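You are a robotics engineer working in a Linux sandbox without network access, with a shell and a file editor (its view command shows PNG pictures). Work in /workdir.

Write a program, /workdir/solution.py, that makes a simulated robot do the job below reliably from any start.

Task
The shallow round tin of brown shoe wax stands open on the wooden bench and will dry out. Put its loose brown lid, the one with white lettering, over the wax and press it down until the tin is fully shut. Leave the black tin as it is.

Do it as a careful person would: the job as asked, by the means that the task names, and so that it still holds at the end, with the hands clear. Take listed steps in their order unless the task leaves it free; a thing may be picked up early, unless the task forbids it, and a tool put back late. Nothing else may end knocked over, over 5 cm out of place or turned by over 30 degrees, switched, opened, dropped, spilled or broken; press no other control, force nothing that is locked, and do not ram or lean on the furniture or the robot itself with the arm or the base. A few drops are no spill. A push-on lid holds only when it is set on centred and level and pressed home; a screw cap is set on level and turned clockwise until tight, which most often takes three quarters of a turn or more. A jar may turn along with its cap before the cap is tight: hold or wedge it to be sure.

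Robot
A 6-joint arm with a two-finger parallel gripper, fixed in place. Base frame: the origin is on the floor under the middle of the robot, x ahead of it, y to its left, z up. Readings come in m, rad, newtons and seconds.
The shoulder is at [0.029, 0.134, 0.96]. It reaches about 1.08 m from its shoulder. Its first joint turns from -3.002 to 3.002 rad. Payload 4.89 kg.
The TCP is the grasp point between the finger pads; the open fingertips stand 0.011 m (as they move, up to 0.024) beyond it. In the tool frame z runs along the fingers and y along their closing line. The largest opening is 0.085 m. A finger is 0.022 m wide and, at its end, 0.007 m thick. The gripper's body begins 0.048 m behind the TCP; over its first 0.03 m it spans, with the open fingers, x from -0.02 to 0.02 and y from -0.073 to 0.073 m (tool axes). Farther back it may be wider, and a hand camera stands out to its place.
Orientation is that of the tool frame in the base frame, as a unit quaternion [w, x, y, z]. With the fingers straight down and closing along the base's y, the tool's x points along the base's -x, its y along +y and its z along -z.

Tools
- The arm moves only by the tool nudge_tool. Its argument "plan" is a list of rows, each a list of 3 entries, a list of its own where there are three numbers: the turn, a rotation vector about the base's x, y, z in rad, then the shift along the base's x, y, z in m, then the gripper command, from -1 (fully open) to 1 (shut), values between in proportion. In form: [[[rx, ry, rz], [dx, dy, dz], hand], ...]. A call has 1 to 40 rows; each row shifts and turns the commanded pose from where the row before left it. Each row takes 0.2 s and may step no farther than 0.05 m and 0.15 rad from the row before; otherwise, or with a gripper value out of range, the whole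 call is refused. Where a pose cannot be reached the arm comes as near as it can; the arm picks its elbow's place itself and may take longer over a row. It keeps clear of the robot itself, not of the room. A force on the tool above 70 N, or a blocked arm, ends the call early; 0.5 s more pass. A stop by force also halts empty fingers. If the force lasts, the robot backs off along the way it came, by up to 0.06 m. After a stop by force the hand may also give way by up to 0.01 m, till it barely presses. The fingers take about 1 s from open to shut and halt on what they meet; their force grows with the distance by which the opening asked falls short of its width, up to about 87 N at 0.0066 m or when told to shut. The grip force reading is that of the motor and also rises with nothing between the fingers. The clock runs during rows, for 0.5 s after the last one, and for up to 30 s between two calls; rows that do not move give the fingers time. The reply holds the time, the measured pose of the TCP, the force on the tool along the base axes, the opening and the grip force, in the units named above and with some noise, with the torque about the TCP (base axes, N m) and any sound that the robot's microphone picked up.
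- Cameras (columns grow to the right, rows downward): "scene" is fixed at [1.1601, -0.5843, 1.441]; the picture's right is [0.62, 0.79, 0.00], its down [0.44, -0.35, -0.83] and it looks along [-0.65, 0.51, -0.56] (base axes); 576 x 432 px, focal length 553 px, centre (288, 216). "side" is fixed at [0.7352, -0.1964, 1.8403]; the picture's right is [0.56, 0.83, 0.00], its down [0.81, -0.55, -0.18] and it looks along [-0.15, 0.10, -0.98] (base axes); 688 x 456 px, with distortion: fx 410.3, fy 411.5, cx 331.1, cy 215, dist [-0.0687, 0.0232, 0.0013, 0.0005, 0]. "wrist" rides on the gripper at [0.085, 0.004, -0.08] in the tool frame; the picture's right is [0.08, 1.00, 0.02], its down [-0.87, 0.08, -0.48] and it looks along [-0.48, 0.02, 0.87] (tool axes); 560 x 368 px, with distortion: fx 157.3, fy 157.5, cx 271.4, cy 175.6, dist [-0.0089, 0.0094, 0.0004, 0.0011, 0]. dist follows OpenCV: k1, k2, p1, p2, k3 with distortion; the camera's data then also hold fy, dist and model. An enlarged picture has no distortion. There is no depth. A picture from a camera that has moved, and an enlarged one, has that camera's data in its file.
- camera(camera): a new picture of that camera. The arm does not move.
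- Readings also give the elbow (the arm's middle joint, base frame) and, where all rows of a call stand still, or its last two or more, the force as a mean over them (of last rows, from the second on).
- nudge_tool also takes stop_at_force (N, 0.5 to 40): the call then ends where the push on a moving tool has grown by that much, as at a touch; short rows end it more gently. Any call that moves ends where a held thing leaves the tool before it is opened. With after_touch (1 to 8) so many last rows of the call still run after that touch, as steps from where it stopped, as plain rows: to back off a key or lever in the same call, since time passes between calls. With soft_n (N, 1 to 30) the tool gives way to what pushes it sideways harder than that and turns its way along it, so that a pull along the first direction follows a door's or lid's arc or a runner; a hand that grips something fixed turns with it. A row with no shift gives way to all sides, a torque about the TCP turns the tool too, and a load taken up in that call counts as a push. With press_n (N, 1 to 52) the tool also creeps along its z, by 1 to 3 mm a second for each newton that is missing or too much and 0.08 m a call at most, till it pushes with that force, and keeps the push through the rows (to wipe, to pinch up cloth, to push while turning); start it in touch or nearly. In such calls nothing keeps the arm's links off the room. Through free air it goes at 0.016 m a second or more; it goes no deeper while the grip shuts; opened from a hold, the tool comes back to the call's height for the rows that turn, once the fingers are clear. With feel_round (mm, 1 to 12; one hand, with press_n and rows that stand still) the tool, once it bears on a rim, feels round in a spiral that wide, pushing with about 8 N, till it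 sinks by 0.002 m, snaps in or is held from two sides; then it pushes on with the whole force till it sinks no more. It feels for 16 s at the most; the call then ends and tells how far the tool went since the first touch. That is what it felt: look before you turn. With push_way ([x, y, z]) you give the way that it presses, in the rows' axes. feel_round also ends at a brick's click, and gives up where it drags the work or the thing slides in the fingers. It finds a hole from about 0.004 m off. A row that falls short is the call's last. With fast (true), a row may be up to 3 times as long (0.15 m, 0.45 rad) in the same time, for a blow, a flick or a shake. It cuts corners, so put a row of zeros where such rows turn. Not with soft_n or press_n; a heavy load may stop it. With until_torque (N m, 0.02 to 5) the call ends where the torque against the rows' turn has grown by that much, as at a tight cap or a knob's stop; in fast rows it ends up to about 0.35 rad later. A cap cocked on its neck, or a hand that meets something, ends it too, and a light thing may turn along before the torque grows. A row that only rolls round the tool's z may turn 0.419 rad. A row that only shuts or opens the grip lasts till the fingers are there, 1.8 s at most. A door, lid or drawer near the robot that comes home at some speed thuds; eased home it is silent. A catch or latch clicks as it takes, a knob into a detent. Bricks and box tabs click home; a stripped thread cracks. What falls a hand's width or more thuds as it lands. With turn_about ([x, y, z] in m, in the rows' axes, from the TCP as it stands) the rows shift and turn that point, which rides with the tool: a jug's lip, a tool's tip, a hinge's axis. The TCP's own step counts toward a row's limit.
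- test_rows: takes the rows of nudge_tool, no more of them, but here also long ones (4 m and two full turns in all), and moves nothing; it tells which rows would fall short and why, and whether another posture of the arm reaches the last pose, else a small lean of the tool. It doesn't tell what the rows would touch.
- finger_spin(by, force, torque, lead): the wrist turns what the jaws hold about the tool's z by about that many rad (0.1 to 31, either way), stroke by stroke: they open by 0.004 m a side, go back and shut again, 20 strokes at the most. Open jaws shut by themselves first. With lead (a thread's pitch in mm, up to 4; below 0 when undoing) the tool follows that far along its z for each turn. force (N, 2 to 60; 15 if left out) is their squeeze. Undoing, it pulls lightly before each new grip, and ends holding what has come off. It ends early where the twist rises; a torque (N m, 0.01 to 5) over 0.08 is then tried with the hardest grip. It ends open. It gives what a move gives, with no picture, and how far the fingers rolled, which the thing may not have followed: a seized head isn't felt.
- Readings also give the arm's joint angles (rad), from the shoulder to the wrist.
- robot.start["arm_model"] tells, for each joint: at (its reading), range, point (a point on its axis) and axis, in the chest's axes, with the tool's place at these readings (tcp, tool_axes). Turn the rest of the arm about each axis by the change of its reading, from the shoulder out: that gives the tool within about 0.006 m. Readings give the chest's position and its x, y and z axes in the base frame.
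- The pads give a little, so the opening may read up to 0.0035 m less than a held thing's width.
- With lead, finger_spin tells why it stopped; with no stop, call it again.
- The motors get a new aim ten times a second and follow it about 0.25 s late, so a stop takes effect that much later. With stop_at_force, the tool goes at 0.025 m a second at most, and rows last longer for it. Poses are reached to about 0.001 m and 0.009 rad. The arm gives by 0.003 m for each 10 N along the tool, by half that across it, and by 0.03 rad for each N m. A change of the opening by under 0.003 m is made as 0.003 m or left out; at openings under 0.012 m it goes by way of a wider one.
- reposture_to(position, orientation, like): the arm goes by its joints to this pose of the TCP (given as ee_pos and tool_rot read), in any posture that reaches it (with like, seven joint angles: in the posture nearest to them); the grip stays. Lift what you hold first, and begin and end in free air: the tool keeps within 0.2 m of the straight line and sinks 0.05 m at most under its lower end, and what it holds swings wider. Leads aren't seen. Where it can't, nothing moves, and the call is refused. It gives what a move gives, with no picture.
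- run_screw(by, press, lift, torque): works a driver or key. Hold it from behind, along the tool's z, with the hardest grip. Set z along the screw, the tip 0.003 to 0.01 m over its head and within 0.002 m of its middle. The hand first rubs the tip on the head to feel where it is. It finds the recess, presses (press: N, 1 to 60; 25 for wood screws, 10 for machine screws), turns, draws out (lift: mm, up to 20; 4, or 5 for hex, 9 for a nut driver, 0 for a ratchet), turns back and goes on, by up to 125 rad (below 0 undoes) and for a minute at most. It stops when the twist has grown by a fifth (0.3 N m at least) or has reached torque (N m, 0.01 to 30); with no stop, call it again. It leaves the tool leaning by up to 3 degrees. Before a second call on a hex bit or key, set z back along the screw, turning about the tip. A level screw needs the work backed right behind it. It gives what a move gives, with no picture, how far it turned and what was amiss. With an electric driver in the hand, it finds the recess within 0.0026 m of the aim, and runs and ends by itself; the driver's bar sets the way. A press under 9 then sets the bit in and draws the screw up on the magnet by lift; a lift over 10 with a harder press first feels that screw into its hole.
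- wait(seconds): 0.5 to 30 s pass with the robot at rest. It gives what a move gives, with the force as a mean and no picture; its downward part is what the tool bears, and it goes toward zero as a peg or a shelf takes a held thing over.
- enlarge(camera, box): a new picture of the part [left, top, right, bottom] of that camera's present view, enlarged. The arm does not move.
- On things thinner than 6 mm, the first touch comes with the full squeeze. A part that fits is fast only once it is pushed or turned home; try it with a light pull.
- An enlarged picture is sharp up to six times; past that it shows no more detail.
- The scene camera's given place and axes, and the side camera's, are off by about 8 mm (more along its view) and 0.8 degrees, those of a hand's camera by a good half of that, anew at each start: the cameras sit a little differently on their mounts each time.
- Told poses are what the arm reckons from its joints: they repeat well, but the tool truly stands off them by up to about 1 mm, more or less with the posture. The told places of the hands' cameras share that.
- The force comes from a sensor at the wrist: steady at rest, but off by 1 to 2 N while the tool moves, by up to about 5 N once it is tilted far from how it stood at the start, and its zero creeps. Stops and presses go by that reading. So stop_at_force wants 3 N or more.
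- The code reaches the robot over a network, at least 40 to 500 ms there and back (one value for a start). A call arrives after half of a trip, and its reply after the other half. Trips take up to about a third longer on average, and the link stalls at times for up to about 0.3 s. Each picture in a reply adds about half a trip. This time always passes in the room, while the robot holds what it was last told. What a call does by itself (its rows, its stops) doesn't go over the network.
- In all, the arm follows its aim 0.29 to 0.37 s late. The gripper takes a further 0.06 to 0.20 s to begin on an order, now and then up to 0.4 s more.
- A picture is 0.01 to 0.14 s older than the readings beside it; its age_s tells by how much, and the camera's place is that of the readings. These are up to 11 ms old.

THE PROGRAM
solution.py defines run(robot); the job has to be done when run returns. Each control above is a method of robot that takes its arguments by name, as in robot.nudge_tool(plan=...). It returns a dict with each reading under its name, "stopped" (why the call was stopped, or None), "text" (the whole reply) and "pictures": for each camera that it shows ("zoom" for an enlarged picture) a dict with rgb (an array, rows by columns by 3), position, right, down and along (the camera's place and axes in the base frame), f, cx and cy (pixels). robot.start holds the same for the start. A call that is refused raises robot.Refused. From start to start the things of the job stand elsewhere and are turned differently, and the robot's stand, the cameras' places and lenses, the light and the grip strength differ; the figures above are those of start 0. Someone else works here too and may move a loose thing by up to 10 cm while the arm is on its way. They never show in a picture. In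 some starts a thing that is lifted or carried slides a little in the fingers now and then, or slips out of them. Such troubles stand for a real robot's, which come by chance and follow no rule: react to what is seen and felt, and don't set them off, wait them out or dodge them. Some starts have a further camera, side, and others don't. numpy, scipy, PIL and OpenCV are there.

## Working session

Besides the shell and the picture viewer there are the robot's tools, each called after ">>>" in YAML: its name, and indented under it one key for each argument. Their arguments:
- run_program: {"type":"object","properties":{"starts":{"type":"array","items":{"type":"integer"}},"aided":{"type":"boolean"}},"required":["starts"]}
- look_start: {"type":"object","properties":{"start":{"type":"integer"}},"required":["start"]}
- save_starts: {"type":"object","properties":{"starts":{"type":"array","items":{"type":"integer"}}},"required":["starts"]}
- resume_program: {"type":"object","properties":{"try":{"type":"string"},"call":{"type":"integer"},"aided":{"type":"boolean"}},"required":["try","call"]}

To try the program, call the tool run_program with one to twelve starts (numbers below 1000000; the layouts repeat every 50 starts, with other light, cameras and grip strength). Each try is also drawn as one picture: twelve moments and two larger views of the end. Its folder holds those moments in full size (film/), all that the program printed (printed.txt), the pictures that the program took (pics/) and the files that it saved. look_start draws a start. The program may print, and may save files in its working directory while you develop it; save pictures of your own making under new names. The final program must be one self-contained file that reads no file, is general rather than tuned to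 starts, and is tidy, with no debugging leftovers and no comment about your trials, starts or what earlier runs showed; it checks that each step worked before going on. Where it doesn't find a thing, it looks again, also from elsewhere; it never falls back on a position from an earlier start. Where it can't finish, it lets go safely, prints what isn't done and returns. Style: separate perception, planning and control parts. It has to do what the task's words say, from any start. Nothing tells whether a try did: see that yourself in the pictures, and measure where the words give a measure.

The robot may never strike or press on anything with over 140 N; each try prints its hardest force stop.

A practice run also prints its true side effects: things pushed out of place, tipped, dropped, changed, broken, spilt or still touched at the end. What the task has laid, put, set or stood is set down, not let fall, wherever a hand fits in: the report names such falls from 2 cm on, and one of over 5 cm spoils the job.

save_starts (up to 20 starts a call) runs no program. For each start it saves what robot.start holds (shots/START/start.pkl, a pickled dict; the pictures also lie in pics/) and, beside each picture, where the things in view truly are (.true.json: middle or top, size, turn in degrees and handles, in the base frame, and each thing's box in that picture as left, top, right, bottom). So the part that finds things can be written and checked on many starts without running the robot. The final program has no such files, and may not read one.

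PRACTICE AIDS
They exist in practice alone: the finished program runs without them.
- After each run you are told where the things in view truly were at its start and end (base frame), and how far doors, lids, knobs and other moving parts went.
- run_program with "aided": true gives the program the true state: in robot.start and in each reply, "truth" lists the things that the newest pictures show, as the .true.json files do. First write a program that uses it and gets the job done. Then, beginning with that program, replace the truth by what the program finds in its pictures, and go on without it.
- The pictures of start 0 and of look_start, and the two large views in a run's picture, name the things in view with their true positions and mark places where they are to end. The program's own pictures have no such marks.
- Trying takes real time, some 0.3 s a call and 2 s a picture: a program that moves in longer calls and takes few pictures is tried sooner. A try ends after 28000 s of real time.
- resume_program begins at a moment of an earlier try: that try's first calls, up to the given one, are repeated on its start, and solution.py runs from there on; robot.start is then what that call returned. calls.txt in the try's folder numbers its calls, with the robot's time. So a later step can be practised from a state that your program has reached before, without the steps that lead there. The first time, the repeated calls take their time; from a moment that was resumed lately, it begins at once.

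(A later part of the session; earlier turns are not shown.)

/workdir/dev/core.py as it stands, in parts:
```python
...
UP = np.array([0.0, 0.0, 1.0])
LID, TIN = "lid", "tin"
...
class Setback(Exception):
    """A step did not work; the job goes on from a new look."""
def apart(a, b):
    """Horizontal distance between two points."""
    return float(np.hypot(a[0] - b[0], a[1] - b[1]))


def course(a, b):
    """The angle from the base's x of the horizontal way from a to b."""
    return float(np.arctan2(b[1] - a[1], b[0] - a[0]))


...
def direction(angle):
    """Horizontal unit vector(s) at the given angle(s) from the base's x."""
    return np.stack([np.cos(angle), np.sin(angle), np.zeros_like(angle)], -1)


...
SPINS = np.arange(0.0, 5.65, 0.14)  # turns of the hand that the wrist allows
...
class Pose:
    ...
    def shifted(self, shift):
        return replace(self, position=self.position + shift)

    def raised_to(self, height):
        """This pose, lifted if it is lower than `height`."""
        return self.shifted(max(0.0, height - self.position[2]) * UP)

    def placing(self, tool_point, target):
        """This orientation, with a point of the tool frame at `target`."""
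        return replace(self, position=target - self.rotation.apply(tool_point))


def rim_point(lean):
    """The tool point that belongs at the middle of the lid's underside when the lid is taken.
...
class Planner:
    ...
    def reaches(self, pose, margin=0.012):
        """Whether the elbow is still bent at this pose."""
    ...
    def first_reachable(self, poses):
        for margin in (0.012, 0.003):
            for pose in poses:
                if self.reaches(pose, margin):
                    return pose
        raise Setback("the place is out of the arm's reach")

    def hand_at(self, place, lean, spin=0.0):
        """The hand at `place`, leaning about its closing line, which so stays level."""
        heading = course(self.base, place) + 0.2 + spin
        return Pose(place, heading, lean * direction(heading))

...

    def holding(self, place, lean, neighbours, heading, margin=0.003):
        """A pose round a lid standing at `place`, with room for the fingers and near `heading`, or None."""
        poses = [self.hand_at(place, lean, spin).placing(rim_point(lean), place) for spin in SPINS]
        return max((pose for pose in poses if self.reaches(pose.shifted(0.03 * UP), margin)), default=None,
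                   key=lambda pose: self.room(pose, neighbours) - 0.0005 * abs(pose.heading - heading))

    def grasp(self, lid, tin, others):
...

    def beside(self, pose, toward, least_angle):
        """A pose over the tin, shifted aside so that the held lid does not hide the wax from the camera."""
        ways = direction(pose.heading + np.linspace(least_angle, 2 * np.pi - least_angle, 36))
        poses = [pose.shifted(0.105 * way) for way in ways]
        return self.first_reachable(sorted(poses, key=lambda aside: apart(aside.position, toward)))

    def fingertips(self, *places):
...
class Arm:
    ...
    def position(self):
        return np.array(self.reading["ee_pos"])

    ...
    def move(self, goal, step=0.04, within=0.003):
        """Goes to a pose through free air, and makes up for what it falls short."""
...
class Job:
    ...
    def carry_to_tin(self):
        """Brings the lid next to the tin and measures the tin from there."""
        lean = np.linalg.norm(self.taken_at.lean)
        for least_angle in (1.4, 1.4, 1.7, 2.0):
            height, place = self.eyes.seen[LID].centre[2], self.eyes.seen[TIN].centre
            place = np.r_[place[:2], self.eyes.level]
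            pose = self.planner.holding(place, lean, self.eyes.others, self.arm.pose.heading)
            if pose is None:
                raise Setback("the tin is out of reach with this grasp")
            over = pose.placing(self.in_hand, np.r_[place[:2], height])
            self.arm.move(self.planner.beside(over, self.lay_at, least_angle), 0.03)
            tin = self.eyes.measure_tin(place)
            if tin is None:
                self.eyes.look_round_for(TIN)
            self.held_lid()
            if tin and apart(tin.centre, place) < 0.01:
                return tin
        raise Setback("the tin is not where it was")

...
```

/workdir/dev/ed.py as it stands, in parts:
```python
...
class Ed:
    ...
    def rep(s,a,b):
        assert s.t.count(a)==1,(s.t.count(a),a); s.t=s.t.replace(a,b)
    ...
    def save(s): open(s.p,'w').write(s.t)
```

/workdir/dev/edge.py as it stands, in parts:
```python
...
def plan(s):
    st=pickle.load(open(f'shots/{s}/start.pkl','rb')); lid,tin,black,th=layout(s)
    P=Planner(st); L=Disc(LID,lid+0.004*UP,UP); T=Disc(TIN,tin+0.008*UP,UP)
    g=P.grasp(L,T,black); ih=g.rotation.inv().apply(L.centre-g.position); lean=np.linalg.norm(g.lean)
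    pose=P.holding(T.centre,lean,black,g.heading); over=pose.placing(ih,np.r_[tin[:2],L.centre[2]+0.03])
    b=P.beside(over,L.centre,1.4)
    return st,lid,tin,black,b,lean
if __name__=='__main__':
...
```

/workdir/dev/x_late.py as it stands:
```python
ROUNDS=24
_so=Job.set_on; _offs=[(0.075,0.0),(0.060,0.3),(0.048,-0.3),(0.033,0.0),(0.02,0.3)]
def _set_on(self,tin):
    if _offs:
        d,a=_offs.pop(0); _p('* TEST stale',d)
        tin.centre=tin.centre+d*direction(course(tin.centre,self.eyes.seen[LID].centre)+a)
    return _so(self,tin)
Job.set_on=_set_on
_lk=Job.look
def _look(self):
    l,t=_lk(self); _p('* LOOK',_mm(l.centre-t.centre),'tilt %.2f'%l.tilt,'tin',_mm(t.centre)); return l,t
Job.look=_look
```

View /workdir/dev/edge0.png

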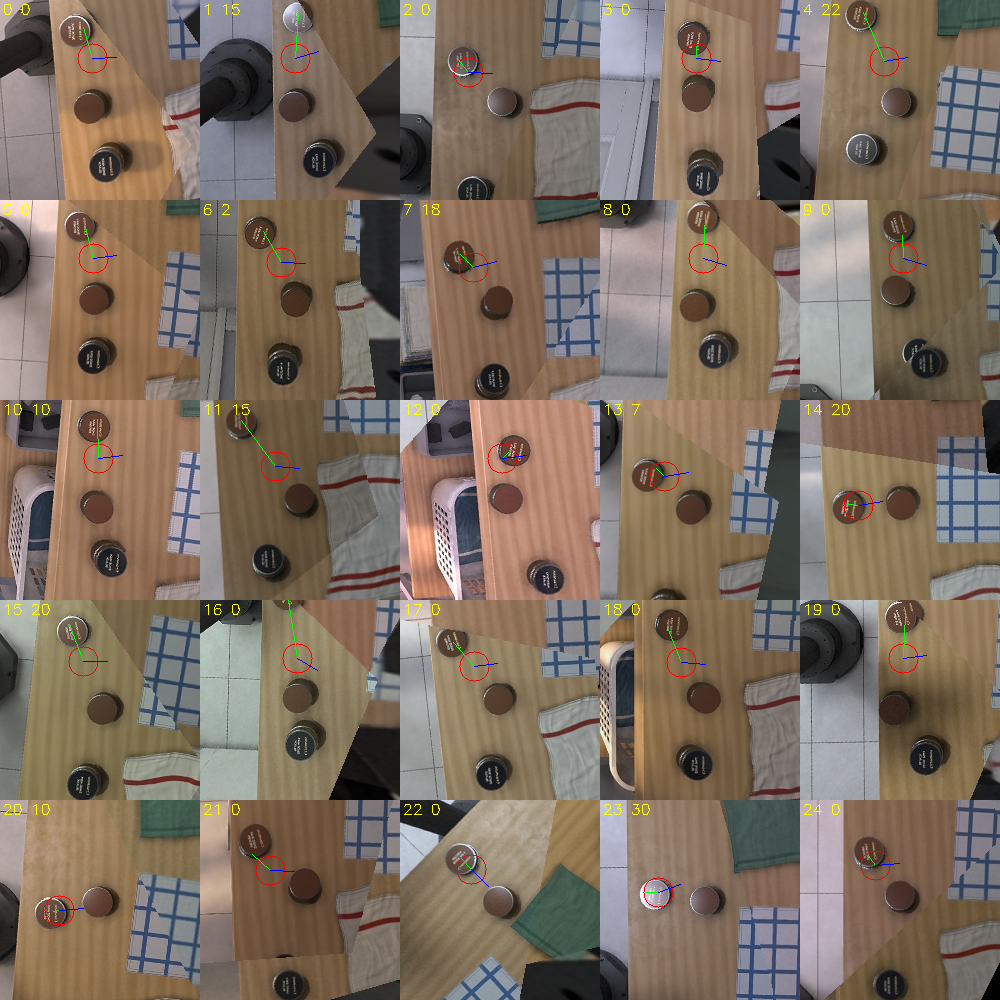

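View /workdir/dev/edge1.png

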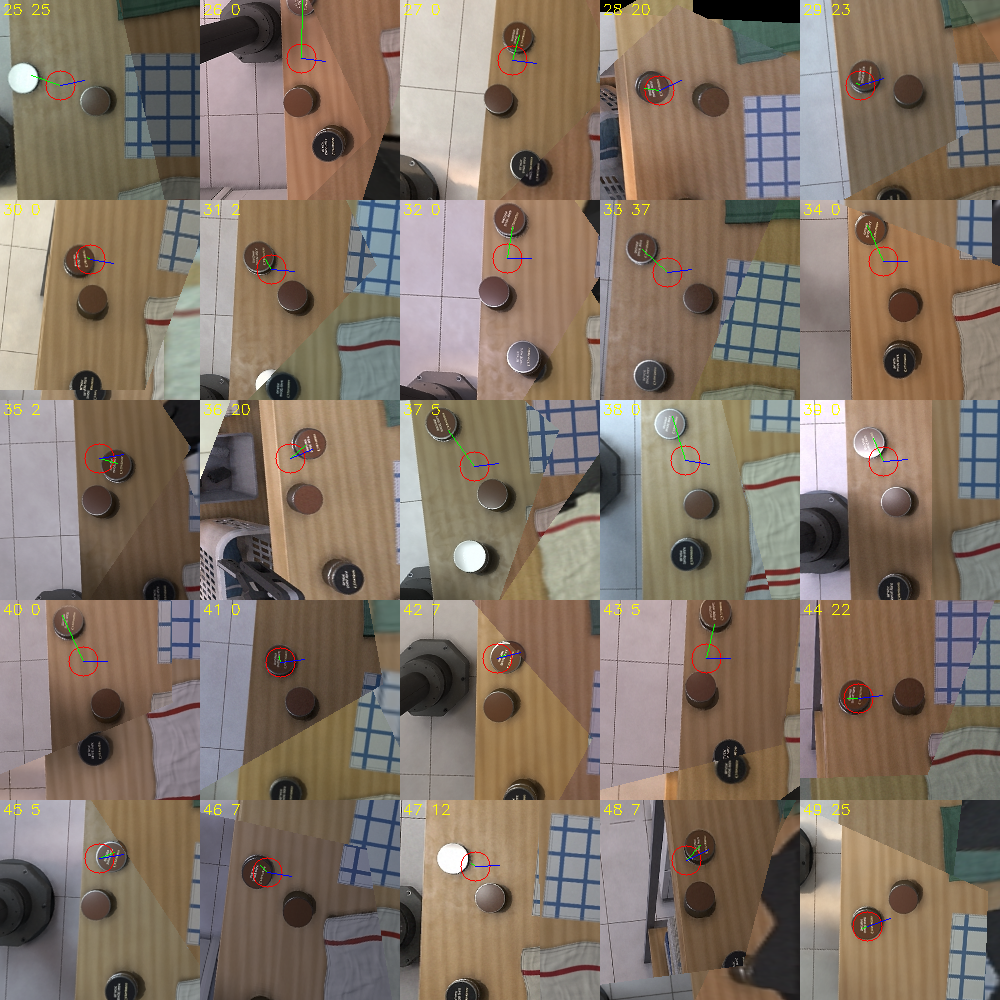

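```bash
cd /workdir && cp dev/core.py dev/final_v5.py && cat dev/ed.py && python3 - <<'EOF'
import sys; sys.path.insert(0,'dev')
from ed import Ed
e=Ed()
e.rep('''    def holding(self, place, lean, neighbours, heading, margin=0.003):
        """A pose round a lid standing at `place`, with room for the fingers and near `heading`, or None."""
        poses = [self.hand_at(place, lean, spin).placing(rim_point(lean), place) for spin in SPINS]
        return max((pose for pose in poses if self.reaches(pose.shifted(0.03 * UP), margin)), default=None,
                   key=lambda pose: self.room(pose, neighbours) - 0.0005 * abs(pose.heading - heading))
''','''    def holds(self, place, lean, margin):
        """The reachable poses of one lean round a lid standing at `place`."""
        poses = [self.hand_at(place, lean, spin).placing(rim_point(lean), place) for spin in SPINS]
        return [pose for pose in poses if self.reaches(pose.shifted(0.03 * UP), margin)]

    def holding(self, place, lean, neighbours, heading, margin):
        """The hold with most room for the fingers that is nearest to `heading`, or None."""
        return max(self.holds(place, lean, margin), default=None,
                   key=lambda pose: self.room(pose, neighbours) - 0.0005 * abs(pose.heading - heading))
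''')
e.rep('''    def beside(self, pose, toward, least_angle):
        """A pose over the tin, shifted aside so that the held lid does not hide the wax from the camera."""
        ways = direction(pose.heading + np.linspace(least_angle, 2 * np.pi - least_angle, 36))
        poses = [pose.shifted(0.105 * way) for way in ways]
        return self.first_reachable(sorted(poses, key=lambda aside: apart(aside.position, toward)))
''','''    def beside(self, hand, place, neighbours, toward, least_angle):
        """The hand turned as for setting the lid on at `place`, but aside, where the lid does not hide the wax.

        It keeps `toward` a known spot of the bench, so that a lid that slips out does not fall off the edge.
        """
        lean = np.linalg.norm(hand.lean)
        holds = self.holds(place, lean, 0.003)
        room = max((self.room(hold, neighbours) for hold in holds), default=0.0)
        options = [(hold, way) for hold in holds if self.room(hold, neighbours) > room - 0.002
                   for way in hold.heading + np.linspace(least_angle, 2 * np.pi - least_angle, 36)]

        def cost(hold, way):
            return (1 + 10 * lean) * abs(hold.heading - hand.heading) - 40 * np.cos(way - course(place, toward))

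        for hold, way in sorted(options, key=lambda option: cost(*option)):
            aside = hold.shifted(0.105 * direction(way)).raised_to(hand.position[2])
            if self.reaches(aside, 0.005):
                return aside
        raise Setback("the tin is out of reach with this grasp")
''')
e.rep('''        lean = np.linalg.norm(self.taken_at.lean)
        for least_angle in (1.4, 1.4, 1.7, 2.0):
            height, place = self.eyes.seen[LID].centre[2], self.eyes.seen[TIN].centre
            place = np.r_[place[:2], self.eyes.level]
            pose = self.planner.holding(place, lean, self.eyes.others, self.arm.pose.heading)
            if pose is None:
                raise Setback("the tin is out of reach with this grasp")
            over = pose.placing(self.in_hand, np.r_[place[:2], height])
            self.arm.move(self.planner.beside(over, self.lay_at, least_angle), 0.03)
''','''        for least_angle in (1.4, 1.4, 1.7, 2.0):
            place = np.r_[self.eyes.seen[TIN].centre[:2], self.eyes.level]
            self.arm.move(self.planner.beside(self.arm.pose, place, self.eyes.others, self.lay_at, least_angle), 0.03)
''')
e.save()
s=open('dev/edge.py').read()
s=s.replace('''    pose=P.holding(T.centre,lean,black,g.heading); over=pose.placing(ih,np.r_[tin[:2],L.centre[2]+0.03])
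    b=P.beside(over,L.centre,1.4)
''','''    import time; t0=time.time()
    b=P.beside(g.shifted(0.03*UP),T.centre,black,L.centre,1.4)
    over=b.placing(ih,T.centre+0.022*UP)
    mg=lambda p:max([m for m in np.arange(-5,40) if P.reaches(p,m/1000)],default=-9)
    print(s,'lean %.0f dhead %.2f off %.2f'%(np.degrees(lean),b.heading-g.heading,np.angle(np.exp(1j*(course(tin,b.position)-course(tin,lid))))),'margins',mg(b),mg(over),'%.2fs'%(time.time()-t0))
''')
open('dev/edge.py','w').write(s)
EOF
python3 dev/edge.py
```

```text
import re
class Ed:
    def __init__(s,p='dev/core.py'): s.p=p; s.t=open(p).read()
    def rep(s,a,b):
        assert s.t.count(a)==1,(s.t.count(a),a); s.t=s.t.replace(a,b)
    def fn(s,name,new):
        m=re.findall(r'^( *)def %s\('%name,s.t,re.M); assert len(m)==1,(name,m); ind=m[0]
        a=re.search(r'^%sdef %s\('%(ind,name),s.t,re.M).start()
        e=re.search(r'\n+(?= {0,%d}[^ \n])|\n*\Z'%len(ind),s.t[a:]).start()+a
        s.t=s.t[:a]+new.strip('\n')+s.t[e:]
    def save(s): open(s.p,'w').write(s.t)
0 lean 0 dhead 0.23 off 0.04 margins 39 39 0.02s
1 lean 15 dhead 0.21 off -0.09 margins 39 39 0.02s
2 lean 0 dhead 0.15 off -0.04 margins 39 39 0.02s
3 lean 0 dhead 0.18 off -0.01 margins 39 39 0.02s
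4 lean 22 dhead 0.25 off 0.01 margins 33 39 0.01s
5 lean 0 dhead 0.21 off 0.04 margins 39 39 0.02s
6 lean 2 dhead 0.22 off 0.03 margins 39 26 0.01s
7 lean 18 dhead 0.16 off 0.02 margins 34 18 0.01s
8 lean 0 dhead 0.27 off 0.02 margins 39 39 0.02s
9 lean 0 dhead 0.31 off 0.03 margins 39 39 0.02s
10 lean 10 dhead 0.21 off -0.00 margins 39 39 0.02s
11 lean 15 dhead 0.25 off 0.02 margins 39 23 0.01s
12 lean 0 dhead 0.27 off 0.02 margins 39 39 0.02s
13 lean 7 dhead 0.13 off -0.02 margins 39 18 0.01s
14 lean 20 dhead 0.04 off -0.04 margins 39 24 0.01s
15 lean 20 dhead 0.21 off -0.03 margins 39 25 0.01s
16 lean 0 dhead 0.88 off 0.05 margins 39 39 0.02s
17 lean 0 dhead 0.22 off 0.02 margins 39 39 0.02s
18 lean 0 dhead 0.23 off -0.03 margins 39 32 0.02s
19 lean 0 dhead 0.25 off 0.01 margins 39 39 0.02s
20 lean 10 dhead 0.01 off -0.02 margins 39 22 0.01s
21 lean 0 dhead 0.18 off 0.01 margins 39 39 0.02s
22 lean 0 dhead 0.05 off -0.01 margins 39 39 0.02s
23 lean 30 dhead 0.10 off 0.03 margins 39 17 0.01s
24 lean 0 dhead 0.16 off -0.01 margins 39 39 0.02s
25 lean 25 dhead 0.14 off 0.02 margins 39 23 0.01s
26 lean 0 dhead 0.33 off 0.01 margins 39 39 0.02s
27 lean 0 dhead 0.20 off 0.02 margins 39 39 0.02s
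28 lean 20 dhead 0.12 off 0.04 margins 39 18 0.01s
29 lean 23 dhead 0.10 off -0.02 margins 39 22 0.01s
30 lean 0 dhead 0.14 off 0.05 margins 39 39 0.02s
31 lean 2 dhead 0.13 off -0.04 margins 39 24 0.01s
32 lean 0 dhead 0.21 off -0.00 margins 39 39 0.02s
33 lean 37 dhead 0.18 off -0.01 margins 39 19 0.01s
34 lean 0 dhead 0.23 off 0.02 margins 39 29 0.02s
35 lean 2 dhead 0.50 off -0.03 margins 18 39 0.02s
36 lean 20 dhead 0.39 off -0.04 margins 30 39 0.01s
37 lean 5 dhead 0.24 off -0.01 margins 39 25 0.01s
38 lean 0 dhead 0.26 off -0.02 margins 39 34 0.02s
39 lean 0 dhead 0.20 off -0.01 margins 39 39 0.02s
40 lean 0 dhead 0.27 off 0.01 margins 39 39 0.02s
41 lean 0 dhead 0.14 off -0.05 margins 39 39 0.02s
42 lean 7 dhead 0.25 off -0.04 margins 20 39 0.02s
43 lean 5 dhead 0.20 off -0.04 margins 39 39 0.02s
44 lean 22 dhead 0.05 off -0.00 margins 39 20 0.01s
45 lean 5 dhead 0.39 off -0.03 margins 28 39 0.02s
46 lean 7 dhead 0.11 off -0.01 margins 39 22 0.01s
47 lean 12 dhead 0.12 off 0.03 margins 39 18 0.01s
48 lean 7 dhead 0.39 off -0.05 margins 37 39 0.02s
49 lean 25 dhead -0.02 off -0.04 margins 39 22 0.01s
```

```bash
cd /workdir && cat > dev/turnerr.py <<'EOF'
import pickle,glob,sys,numpy as np
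from scipy.spatial.transform import Rotation as R
q=lambda r:R.from_quat(np.roll(r['tool_rot'],-1))
out=[]
for f in sorted(glob.glob(sys.argv[1]+'/log.pkl')):
    log,_=pickle.load(open(f,'rb')); prev=log[0][2]
    tr={l.split()[1]:l.split()[2] for l in open(f.replace('log.pkl','trace.txt')) if l.startswith('  m')}
    for n,k,r in log[1:]:
        if n!='nudge_tool': continue
        g=q(prev)
        for row in k['plan']: g=R.from_rotvec(row[0])*g
        e=(g.inv()*q(r)).as_rotvec(); p=np.array(prev['ee_pos'])+np.sum([row[1] for row in k['plan']],0)-r['ee_pos']
        if np.linalg.norm(e)>0.02: print(f.split('/')[1],r['time_s'],tr.get(str(r['time_s'])),len(k['plan']),np.round(e,3),'%.1f'%(1000*np.linalg.norm(p)),r['joint angles'],(r['stopped'] or '')[:30])
        prev=r
EOF
python3 dev/turnerr.py 'runs/03[24]*' | head -60
```

```text
034_start23 324.6 press_home 2 [ 0.002 -0.022  0.006] 16.4 [-0.787, 1.14, 0.0, 0.532, 2.133, 1.4, 2.801] 
034_start23 428.9 press_home 2 [ 0.003 -0.02   0.004] 15.8 [-0.78, 1.175, 0.0, 0.483, 2.159, 1.384, 2.805] 
```

```bash
cd /workdir && cat dev/core.py dev/wrap.py dev/x_late.py > solution.py
```

```text
(no output)
```

>>> run_program:
  starts: [36,48,35,23,45,33]
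  aided: true

```text
start 36: the program ran to its end; ended at 534 s after 407 calls; force stops 0; side effects: none; picture: runs/036_start36/film.png
truly, at the start (base frame, m): shoe wax tin middle [0.781, -0.495, 0.891], turned 26.0 degrees
truly, at the end (base frame, m): shoe wax tin middle [0.779, -0.5, 0.891], turned 24.0 degrees; wax tin lid middle [0.779, -0.5, 0.903], turned 77.0 degrees; wax tin lid middle [0.869, -0.306, 0.903], turned -95.0 degrees; shoe wax tin middle [0.869, -0.306, 0.891], turned -95.0 degrees; checked napkin middle [1.146, -0.461, 0.883], its own corners [[1.021, -0.327, 0.883], [1.012, -0.586, 0.883], [1.272, -0.595, 0.883], [1.281, -0.335, 0.883]], 100% lying open; flannel middle [1.076, -0.788, 0.886], its own corners [[0.993, -0.67, 0.886], [0.957, -0.864, 0.886], [1.152, -0.901, 0.887], [1.188, -0.708, 0.886]], 100% lying open
The brown tin is shut.

start 48: the program ran to its end; ended at 495 s after 414 calls; force stops 0; side effects: none; picture: runs/036_start48/film.png
truly, at the start (base frame, m): shoe wax tin middle [0.708, -0.514, 0.88], turned -60.0 degrees
truly, at the end (base frame, m): shoe wax tin middle [0.708, -0.513, 0.88], turned -60.0 degrees; wax tin lid middle [0.708, -0.513, 0.892], turned -70.0 degrees; wax tin lid middle [0.801, -0.338, 0.892], turned -96.0 degrees; shoe wax tin middle [0.801, -0.338, 0.88], turned -96.0 degrees; flannel middle [0.993, -0.834, 0.875], its own corners [[0.915, -0.714, 0.875], [0.873, -0.906, 0.875], [1.067, -0.949, 0.876], [1.108, -0.757, 0.875]], 100% lying open
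The brown tin is shut.

start 35: the program ran to its end; ended at 424 s after 312 calls; force stops 0; side effects: none; picture: runs/036_start35/film.png
truly, at the start (base frame, m): shoe wax tin middle [0.82, -0.291, 0.882], turned -2.0 degrees
truly, at the end (base frame, m): shoe wax tin middle [0.82, -0.293, 0.882], turned -3.0 degrees; wax tin lid middle [0.82, -0.293, 0.894], turned -25.0 degrees; wax tin lid middle [0.958, -0.058, 0.894], turned -92.0 degrees; shoe wax tin middle [0.958, -0.058, 0.882], turned -92.0 degrees; checked napkin middle [1.169, -0.336, 0.874], its own corners [[1.037, -0.208, 0.874], [1.04, -0.468, 0.874], [1.3, -0.465, 0.874], [1.297, -0.205, 0.874]], 100% lying open
The brown tin is shut.

start 23: the program ran to its end; ended at 399 s after 308 calls; force stops 0; side effects: none; picture: runs/036_start23/film.png
truly, at the start (base frame, m): shoe wax tin middle [0.902, -0.55, 0.888], turned -154.0 degrees; wax tin lid middle [0.823, -0.236, 0.9], turned -91.0 degrees; shoe wax tin middle [0.823, -0.236, 0.888], turned -91.0 degrees
truly, at the end (base frame, m): shoe wax tin middle [0.893, -0.55, 0.888], turned -156.0 degrees; wax tin lid middle [0.893, -0.55, 0.9], turned -121.0 degrees; flannel middle [1.062, -0.73, 0.883], its own corners [[0.972, -0.618, 0.883], [0.95, -0.813, 0.883], [1.147, -0.837, 0.884], [1.169, -0.642, 0.883]], 100% lying open; checked napkin middle [1.11, -0.398, 0.88], its own corners [[0.976, -0.273, 0.88], [0.985, -0.533, 0.88], [1.245, -0.523, 0.88], [1.235, -0.264, 0.88]], 100% lying open; wax tin lid middle [0.823, -0.236, 0.9], turned -91.0 degrees; shoe wax tin middle [0.823, -0.236, 0.888], turned -91.0 degrees; dosing cup middle [1.255, -0.667, 0.911], turned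 -46.0 degrees; sponge middle [1.224, -0.8, 0.896]
The brown tin is shut.

start 45: the program ran to its end; ended at 398 s after 329 calls; force stops 0; side effects: none; picture: runs/036_start45/film.png
truly, at the start (base frame, m): shoe wax tin middle [0.83, -0.298, 0.88], turned -66.0 degrees; wax tin lid middle [0.896, -0.094, 0.893], turned -88.0 degrees; shoe wax tin middle [0.896, -0.094, 0.88], turned -88.0 degrees
truly, at the end (base frame, m): shoe wax tin middle [0.83, -0.297, 0.88], turned -66.0 degrees; wax tin lid middle [0.83, -0.297, 0.893], turned -75.0 degrees; wax tin lid middle [0.896, -0.094, 0.893], turned -88.0 degrees; shoe wax tin middle [0.896, -0.094, 0.88], turned -88.0 degrees; checked napkin middle [1.195, -0.306, 0.873], its own corners [[1.053, -0.188, 0.873], [1.077, -0.447, 0.873], [1.336, -0.423, 0.873], [1.312, -0.164, 0.873]], 100% lying open
The brown tin is shut.

start 33: the program ran to its end; ended at 592 s after 463 calls; force stops 0; side effects: none; picture: runs/036_start33/film.png
truly, at the start (base frame, m): shoe wax tin middle [1.037, -0.32, 0.885], turned 108.0 degrees
truly, at the end (base frame, m): shoe wax tin middle [1.035, -0.321, 0.885], turned 103.0 degrees; wax tin lid middle [1.035, -0.321, 0.897], turned -54.0 degrees; wax tin lid middle [0.92, -0.129, 0.897], turned -86.0 degrees; shoe wax tin middle [0.92, -0.129, 0.885], turned -86.0 degrees; checked napkin middle [1.221, -0.279, 0.877], its own corners [[1.076, -0.165, 0.877], [1.107, -0.423, 0.877], [1.365, -0.393, 0.877], [1.335, -0.135, 0.877]], 100% lying open; flannel middle [1.199, -0.614, 0.88], its own corners [[1.1, -0.509, 0.88], [1.094, -0.706, 0.88], [1.292, -0.714, 0.881], [1.299, -0.517, 0.88]], 100%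 lying open; dosing cup middle [1.353, -0.563, 0.908], turned -61.0 degrees; tea towel middle [1.167, 0.085, 0.878], its own corners [[1.03, 0.266, 0.883], [1.056, -0.087, 0.881], [1.285, -0.089, 0.881], [1.261, 0.265, 0.878]], 100% lying open
truly, parts that move: clothes peg jaw turns from 0 (shut) to 19 (open) degrees: -0 at the start, -0 to -0 on the way, -0 at the end
The brown tin is shut.
```

```bash
cd /workdir && cp dev/core.py solution.py && cp dev/core.py dev/final_v6.py && python3 -m pyflakes solution.py 2>&1 | head; awk 'length>120' solution.py; grep -n "open(\|print(\|truth\|pickle" solution.py; wc -l solution.py; grep -h '!!' runs/036*/trace.txt | sort | uniq -c
```

```text
python3.13: No module named pyflakes
937:    print(f"Not done: the brown tin is not shut, as {problem}." if problem else "The brown tin is shut.")
937 solution.py
     16 !! SETBACK  the lid does not lie centred and level on the tin
      1 !! SETBACK carry_to_tin the tin is out of reach with this grasp
      9 !! SETBACK look/locate the brown lid cannot be measured
      1 !! SETBACK pick_up/held_lid the lid is not in the fingers
     12 !! SETBACK press_home the lid did not go fully home
      2 !! SETBACK set_on a move was cut short (stopped in row 4: the held thing left the tool; the commanded pose i
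      1 !! SETBACK set_on the lid did not come to rest on the tin
```

>>> run_program:
  starts: [212,213,214,215,216,217,218,219,220,221,222,223]

```text
start 212: the program ran to its end; ended at 86 s after 74 calls; force stops 0; side effects: none; picture: runs/037_start212/film.png
truly, at the start (base frame, m): shoe wax tin middle [0.804, -0.24, 0.888], turned -5.0 degrees
truly, at the end (base frame, m): shoe wax tin middle [0.806, -0.242, 0.888], turned -5.0 degrees; wax tin lid middle [0.806, -0.242, 0.9], turned -62.0 degrees; wax tin lid middle [0.9, -0.045, 0.9], turned -95.0 degrees; shoe wax tin middle [0.9, -0.045, 0.888], turned -95.0 degrees; checked napkin middle [1.16, -0.4, 0.88], its own corners [[1.034, -0.265, 0.88], [1.025, -0.525, 0.88], [1.285, -0.534, 0.88], [1.294, -0.275, 0.88]], 100% lying open; tea towel middle [1.162, -0.032, 0.881], its own corners [[1.054, 0.168, 0.886], [1.025, -0.185, 0.884], [1.252, -0.222, 0.884], [1.282, 0.132, 0.881]], 100% lying open
The brown tin is shut.

start 213: the program ran to its end; ended at 78 s after 66 calls; force stops 0; side effects: none; picture: runs/037_start213/film.png
truly, at the start (base frame, m): shoe wax tin middle [0.926, -0.306, 0.88], turned -66.0 degrees; wax tin lid middle [0.815, -0.382, 0.876], turned -78.0 degrees
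truly, at the end (base frame, m): shoe wax tin middle [0.926, -0.307, 0.88], turned -65.0 degrees; wax tin lid middle [0.926, -0.307, 0.893], turned -71.0 degrees; wax tin lid middle [0.858, -0.06, 0.893], turned -89.0 degrees; shoe wax tin middle [0.858, -0.06, 0.88], turned -89.0 degrees; checked napkin middle [1.156, -0.354, 0.873], its own corners [[1.016, -0.234, 0.873], [1.037, -0.494, 0.873], [1.296, -0.473, 0.873], [1.276, -0.214, 0.873]], 100% lying open; tea towel middle [1.117, 0.012, 0.873], its own corners [[0.987, 0.198, 0.878], [0.999, -0.155, 0.876], [1.228, -0.166, 0.876], [1.218, 0.188, 0.873]], 100% lying open
truly, parts that move: clothes peg jaw turns from 0 (shut) to 19 (open) degrees: -0 at the start, -0 to -0 on the way, -0 at the end
The brown tin is shut.

start 214: the program ran to its end; ended at 82 s after 71 calls; force stops 0; side effects: none; picture: runs/037_start214/film.png
truly, at the start (base frame, m): shoe wax tin middle [0.95, -0.358, 0.892], turned -165.0 degrees
truly, at the end (base frame, m): shoe wax tin middle [0.95, -0.358, 0.892], turned -165.0 degrees; wax tin lid middle [0.95, -0.358, 0.904], turned -77.0 degrees; checked napkin middle [1.167, -0.384, 0.885], its own corners [[1.037, -0.254, 0.885], [1.038, -0.514, 0.885], [1.298, -0.513, 0.885], [1.297, -0.253, 0.885]], 100% lying open; wax tin lid middle [0.895, -0.03, 0.904], turned -93.0 degrees; shoe wax tin middle [0.895, -0.03, 0.892], turned -93.0 degrees; flannel middle [1.108, -0.713, 0.887], its own corners [[1.022, -0.598, 0.887], [0.993, -0.793, 0.887], [1.189, -0.824, 0.888], [1.218, -0.629, 0.887]], 100% lying open; tea towel middle [1.156, -0.016, 0.885], its own corners [[1.04, 0.18, 0.89], [1.025, -0.174, 0.888], [1.253, -0.202, 0.888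], [1.27, 0.152, 0.885]], 100% lying open
The brown tin is shut.

start 215: the program ran to its end; ended at 83 s after 71 calls; force stops 0; side effects: none; picture: runs/037_start215/film.png
truly, at the start (base frame, m): shoe wax tin middle [1.0, -0.187, 0.893], turned 69.0 degrees; wax tin lid middle [0.957, -0.01, 0.905], turned -84.0 degrees; shoe wax tin middle [0.957, -0.01, 0.893], turned -84.0 degrees
truly, at the end (base frame, m): shoe wax tin middle [1.0, -0.187, 0.893], turned 69.0 degrees; wax tin lid middle [1.0, -0.187, 0.905], turned -91.0 degrees; wax tin lid middle [0.957, -0.01, 0.905], turned -84.0 degrees; shoe wax tin middle [0.957, -0.01, 0.893], turned -84.0 degrees; checked napkin middle [1.231, -0.251, 0.885], its own corners [[1.081, -0.144, 0.885], [1.124, -0.401, 0.885], [1.38, -0.358, 0.885], [1.338, -0.102, 0.885]], 100% lying open; tea towel middle [1.16, 0.11, 0.886], its own corners [[1.014, 0.284, 0.891], [1.057, -0.067, 0.889], [1.286, -0.058, 0.889], [1.245, 0.294, 0.886]], 100% lying open; clothes peg jaw middle [1.327, 0.03, 0.896], turned to -0.0 degrees (shut 0.0, open 19.0); clothes peg middle [1.336, 0.034, 0.896], turned -83.0 degrees
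truly, parts that move: clothes peg jaw turns from 0 (shut) to 19 (open) degrees: -0 at the start, -0 to -0 on the way, -0 at the end; clothes peg jaw turns from 0 (shut) to 19 (open) degrees: -0 at the start, -0 to -0 on the way, -0 at the end; clothes peg jaw turns from 0 (shut) to 19 (open) degrees: -0 at the start, -0 to -0 on the way, -0 at the end; clothes peg jaw turns from 0 (shut) to 19 (open) degrees: -0 at the start, -0 to -0 on the way, -0 at the end; clothes peg jaw turns from 0 (shut) to 19 (open) degrees: -0 at the start, -0 to -0 on the way, -0 at the end
The brown tin is shut.

start 216: the program ran to its end; ended at 80 s after 61 calls; force stops 0; side effects: none; picture: runs/037_start216/film.png
truly, at the start (base frame, m): shoe wax tin middle [0.809, -0.153, 0.89], turned 124.0 degrees; wax tin lid middle [0.777, -0.407, 0.886], turned -80.0 degrees
truly, at the end (base frame, m): shoe wax tin middle [0.809, -0.154, 0.89], turned 124.0 degrees; wax tin lid middle [0.809, -0.154, 0.903], turned -62.0 degrees; wax tin lid middle [0.822, -0.047, 0.903], turned -88.0 degrees; shoe wax tin middle [0.822, -0.047, 0.89], turned -88.0 degrees; checked napkin middle [1.118, -0.276, 0.883], its own corners [[0.978, -0.157, 0.883], [0.998, -0.416, 0.883], [1.258, -0.396, 0.883], [1.237, -0.136, 0.883]], 100% lying open; tea towel middle [1.078, 0.089, 0.884], its own corners [[0.948, 0.276, 0.888], [0.96, -0.078, 0.886], [1.189, -0.089, 0.886], [1.179, 0.266, 0.883]], 100% lying open
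The brown tin is shut.

start 217: the program ran to its end; ended at 67 s after 63 calls; force stops 0; side effects: none; picture: runs/037_start217/film.png
truly, at the start (base frame, m): shoe wax tin middle [0.864, -0.281, 0.878], turned -97.0 degrees; wax tin lid middle [0.844, -0.1, 0.891], turned -95.0 degrees; shoe wax tin middle [0.844, -0.1, 0.878], turned -95.0 degrees; wax tin lid middle [0.75, -0.424, 0.874], turned -109.0 degrees
truly, at the end (base frame, m): shoe wax tin middle [0.865, -0.282, 0.878], turned -97.0 degrees; wax tin lid middle [0.865, -0.282, 0.891], turned -96.0 degrees; wax tin lid middle [0.844, -0.1, 0.891], turned -95.0 degrees; shoe wax tin middle [0.844, -0.1, 0.878], turned -95.0 degrees; checked napkin middle [1.101, -0.463, 0.871], its own corners [[0.977, -0.328, 0.871], [0.965, -0.588, 0.871], [1.225, -0.599, 0.871], [1.236, -0.339, 0.871]], 100% lying open; tea towel middle [1.106, -0.096, 0.871], its own corners [[0.999, 0.105, 0.876], [0.968, -0.247, 0.874], [1.195, -0.286, 0.874], [1.227, 0.067, 0.871]], 100% lying open
truly, parts that move: clothes peg jaw turns from 0 (shut) to 19 (open) degrees: -0 at the start, -0 to -0 on the way, -0 at the end
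The brown tin is shut.

start 218: the program ran to its end; ended at 72 s after 64 calls; force stops 0; side effects: none; picture: runs/037_start218/film.png
truly, at the start (base frame, m): shoe wax tin middle [0.92, -0.106, 0.889], turned -64.0 degrees
truly, at the end (base frame, m): shoe wax tin middle [0.92, -0.106, 0.889], turned -64.0 degrees; wax tin lid middle [0.92, -0.106, 0.901], turned -73.0 degrees; wax tin lid middle [0.896, 0.053, 0.901], turned -91.0 degrees; shoe wax tin middle [0.896, 0.053, 0.889], turned -91.0 degrees; tea towel middle [1.155, 0.02, 0.882], its own corners [[1.033, 0.211, 0.886], [1.031, -0.143, 0.884], [1.259, -0.162, 0.884], [1.263, 0.192, 0.881]], 100% lying open; checked napkin middle [1.18, -0.347, 0.881], its own corners [[1.045, -0.222, 0.881], [1.056, -0.482, 0.881], [1.315, -0.472, 0.881], [1.305, -0.212, 0.881]], 100% lying open; powder scoop middle [1.026, 0.298, 0.892], turned -58.0 degrees
The brown tin is shut.

start 219: the program ran to its end; ended at 77 s after 63 calls; force stops 0; side effects: none; picture: runs/037_start219/film.png
truly, at the start (base frame, m): shoe wax tin middle [0.759, -0.214, 0.887], turned -56.0 degrees
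truly, at the end (base frame, m): shoe wax tin middle [0.759, -0.215, 0.887], turned -56.0 degrees; wax tin lid middle [0.759, -0.215, 0.899], turned -90.0 degrees; wax tin lid middle [0.835, -0.105, 0.899], turned -90.0 degrees; shoe wax tin middle [0.835, -0.105, 0.887], turned -90.0 degrees; checked napkin middle [1.125, -0.326, 0.879], its own corners [[0.988, -0.202, 0.879], [1.002, -0.462, 0.88], [1.262, -0.449, 0.879], [1.248, -0.189, 0.879]], 100% lying open; tea towel middle [1.095, 0.041, 0.88], its own corners [[0.97, 0.231, 0.885], [0.972, -0.123, 0.883], [1.202, -0.14, 0.883], [1.2, 0.215, 0.88]], 100% lying open
The brown tin is shut.

start 220: the program ran to its end; ended at 73 s after 65 calls; force stops 0; side effects: none; picture: runs/037_start220/film.png
truly, at the start (base frame, m): shoe wax tin middle [0.941, -0.275, 0.882], turned 33.0 degrees; wax tin lid middle [0.833, 0.079, 0.894], turned -85.0 degrees; shoe wax tin middle [0.833, 0.079, 0.882], turned -85.0 degrees
truly, at the end (base frame, m): shoe wax tin middle [0.941, -0.275, 0.882], turned 33.0 degrees; wax tin lid middle [0.941, -0.275, 0.894], turned -88.0 degrees; checked napkin middle [1.15, -0.21, 0.874], its own corners [[1.003, -0.099, 0.874], [1.039, -0.357, 0.874], [1.297, -0.32, 0.874], [1.26, -0.063, 0.874]], 100% lying open; flannel middle [1.137, -0.545, 0.877], its own corners [[1.035, -0.443, 0.877], [1.033, -0.64, 0.877], [1.232, -0.643, 0.878], [1.233, -0.446, 0.876]], 100% lying open; wax tin lid middle [0.833, 0.079, 0.894], turned -85.0 degrees; shoe wax tin middle [0.833, 0.079, 0.882], turned -85.0 degrees
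The brown tin is shut.

start 221: the program ran to its end; ended at 81 s after 62 calls; force stops 0; side effects: none; picture: runs/037_start221/film.png
truly, at the start (base frame, m): shoe wax tin middle [0.888, -0.14, 0.89], turned 135.0 degrees; wax tin lid middle [0.841, 0.068, 0.902], turned -92.0 degrees; shoe wax tin middle [0.841, 0.068, 0.89], turned -92.0 degrees
truly, at the end (base frame, m): shoe wax tin middle [0.888, -0.141, 0.89], turned 135.0 degrees; wax tin lid middle [0.888, -0.141, 0.902], turned -96.0 degrees; wax tin lid middle [0.841, 0.068, 0.902], turned -92.0 degrees; shoe wax tin middle [0.841, 0.068, 0.89], turned -92.0 degrees; tea towel middle [1.1, 0.028, 0.883], its own corners [[0.981, 0.222, 0.888], [0.971, -0.131, 0.886], [1.2, -0.156, 0.886], [1.211, 0.198, 0.883]], 100% lying open; checked napkin middle [1.117, -0.339, 0.883], its own corners [[0.985, -0.211, 0.883], [0.989, -0.471, 0.883], [1.249, -0.467, 0.883], [1.245, -0.207, 0.883]], 100% lying open
The brown tin is shut.

start 222: the program ran to its end; ended at 82 s after 63 calls; force stops 0; side effects: none; picture: runs/037_start222/film.png
truly, at the start (base frame, m): shoe wax tin middle [0.751, 0.439, 0.888], turned 44.0 degrees
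truly, at the end (base frame, m): shoe wax tin middle [0.751, 0.439, 0.888], turned 44.0 degrees; wax tin lid middle [0.751, 0.439, 0.9], turned -41.0 degrees; flannel middle [0.918, 0.485, 0.883], its own corners [[0.775, 0.5, 0.883], [0.898, 0.346, 0.883], [1.053, 0.469, 0.884], [0.93, 0.623, 0.883]], 100% lying open; checked napkin middle [0.716, 0.753, 0.88], its own corners [[0.532, 0.745, 0.88], [0.723, 0.569, 0.881], [0.9, 0.76, 0.88], [0.708, 0.936, 0.88]], 100% lying open; wax tin lid middle [0.446, 0.614, 0.9], turned -46.0 degrees; shoe wax tin middle [0.446, 0.614, 0.888], turned -46.0 degrees; dosing cup middle [1.007, 0.664, 0.911], turned -82.0 degrees; sponge middle [1.081, 0.55, 0.896]; scrubbing brush middle [1.052, 0.237, 0.9], turned -58.0 degrees; drum cleaning tablet middle [0.986, 0.791, 0.894], turned -55.0 degrees
The brown tin is shut.

start 223: the program ran to its end; ended at 86 s after 64 calls; force stops 0; side effects: none; picture: runs/037_start223/film.png
truly, at the start (base frame, m): shoe wax tin middle [0.902, -0.55, 0.888], turned -154.0 degrees; wax tin lid middle [0.823, -0.236, 0.9], turned -91.0 degrees; shoe wax tin middle [0.823, -0.236, 0.888], turned -91.0 degrees
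truly, at the end (base frame, m): shoe wax tin middle [0.901, -0.55, 0.888], turned -154.0 degrees; wax tin lid middle [0.901, -0.55, 0.9], turned -84.0 degrees; flannel middle [1.062, -0.73, 0.883], its own corners [[0.972, -0.618, 0.883], [0.949, -0.813, 0.883], [1.146, -0.837, 0.884], [1.169, -0.642, 0.883]], 100% lying open; checked napkin middle [1.11, -0.398, 0.88], its own corners [[0.976, -0.273, 0.88], [0.985, -0.533, 0.88], [1.245, -0.524, 0.88], [1.235, -0.264, 0.88]], 100% lying open; wax tin lid middle [0.823, -0.236, 0.9], turned -91.0 degrees; shoe wax tin middle [0.823, -0.236, 0.888], turned -91.0 degrees
The brown tin is shut.
```

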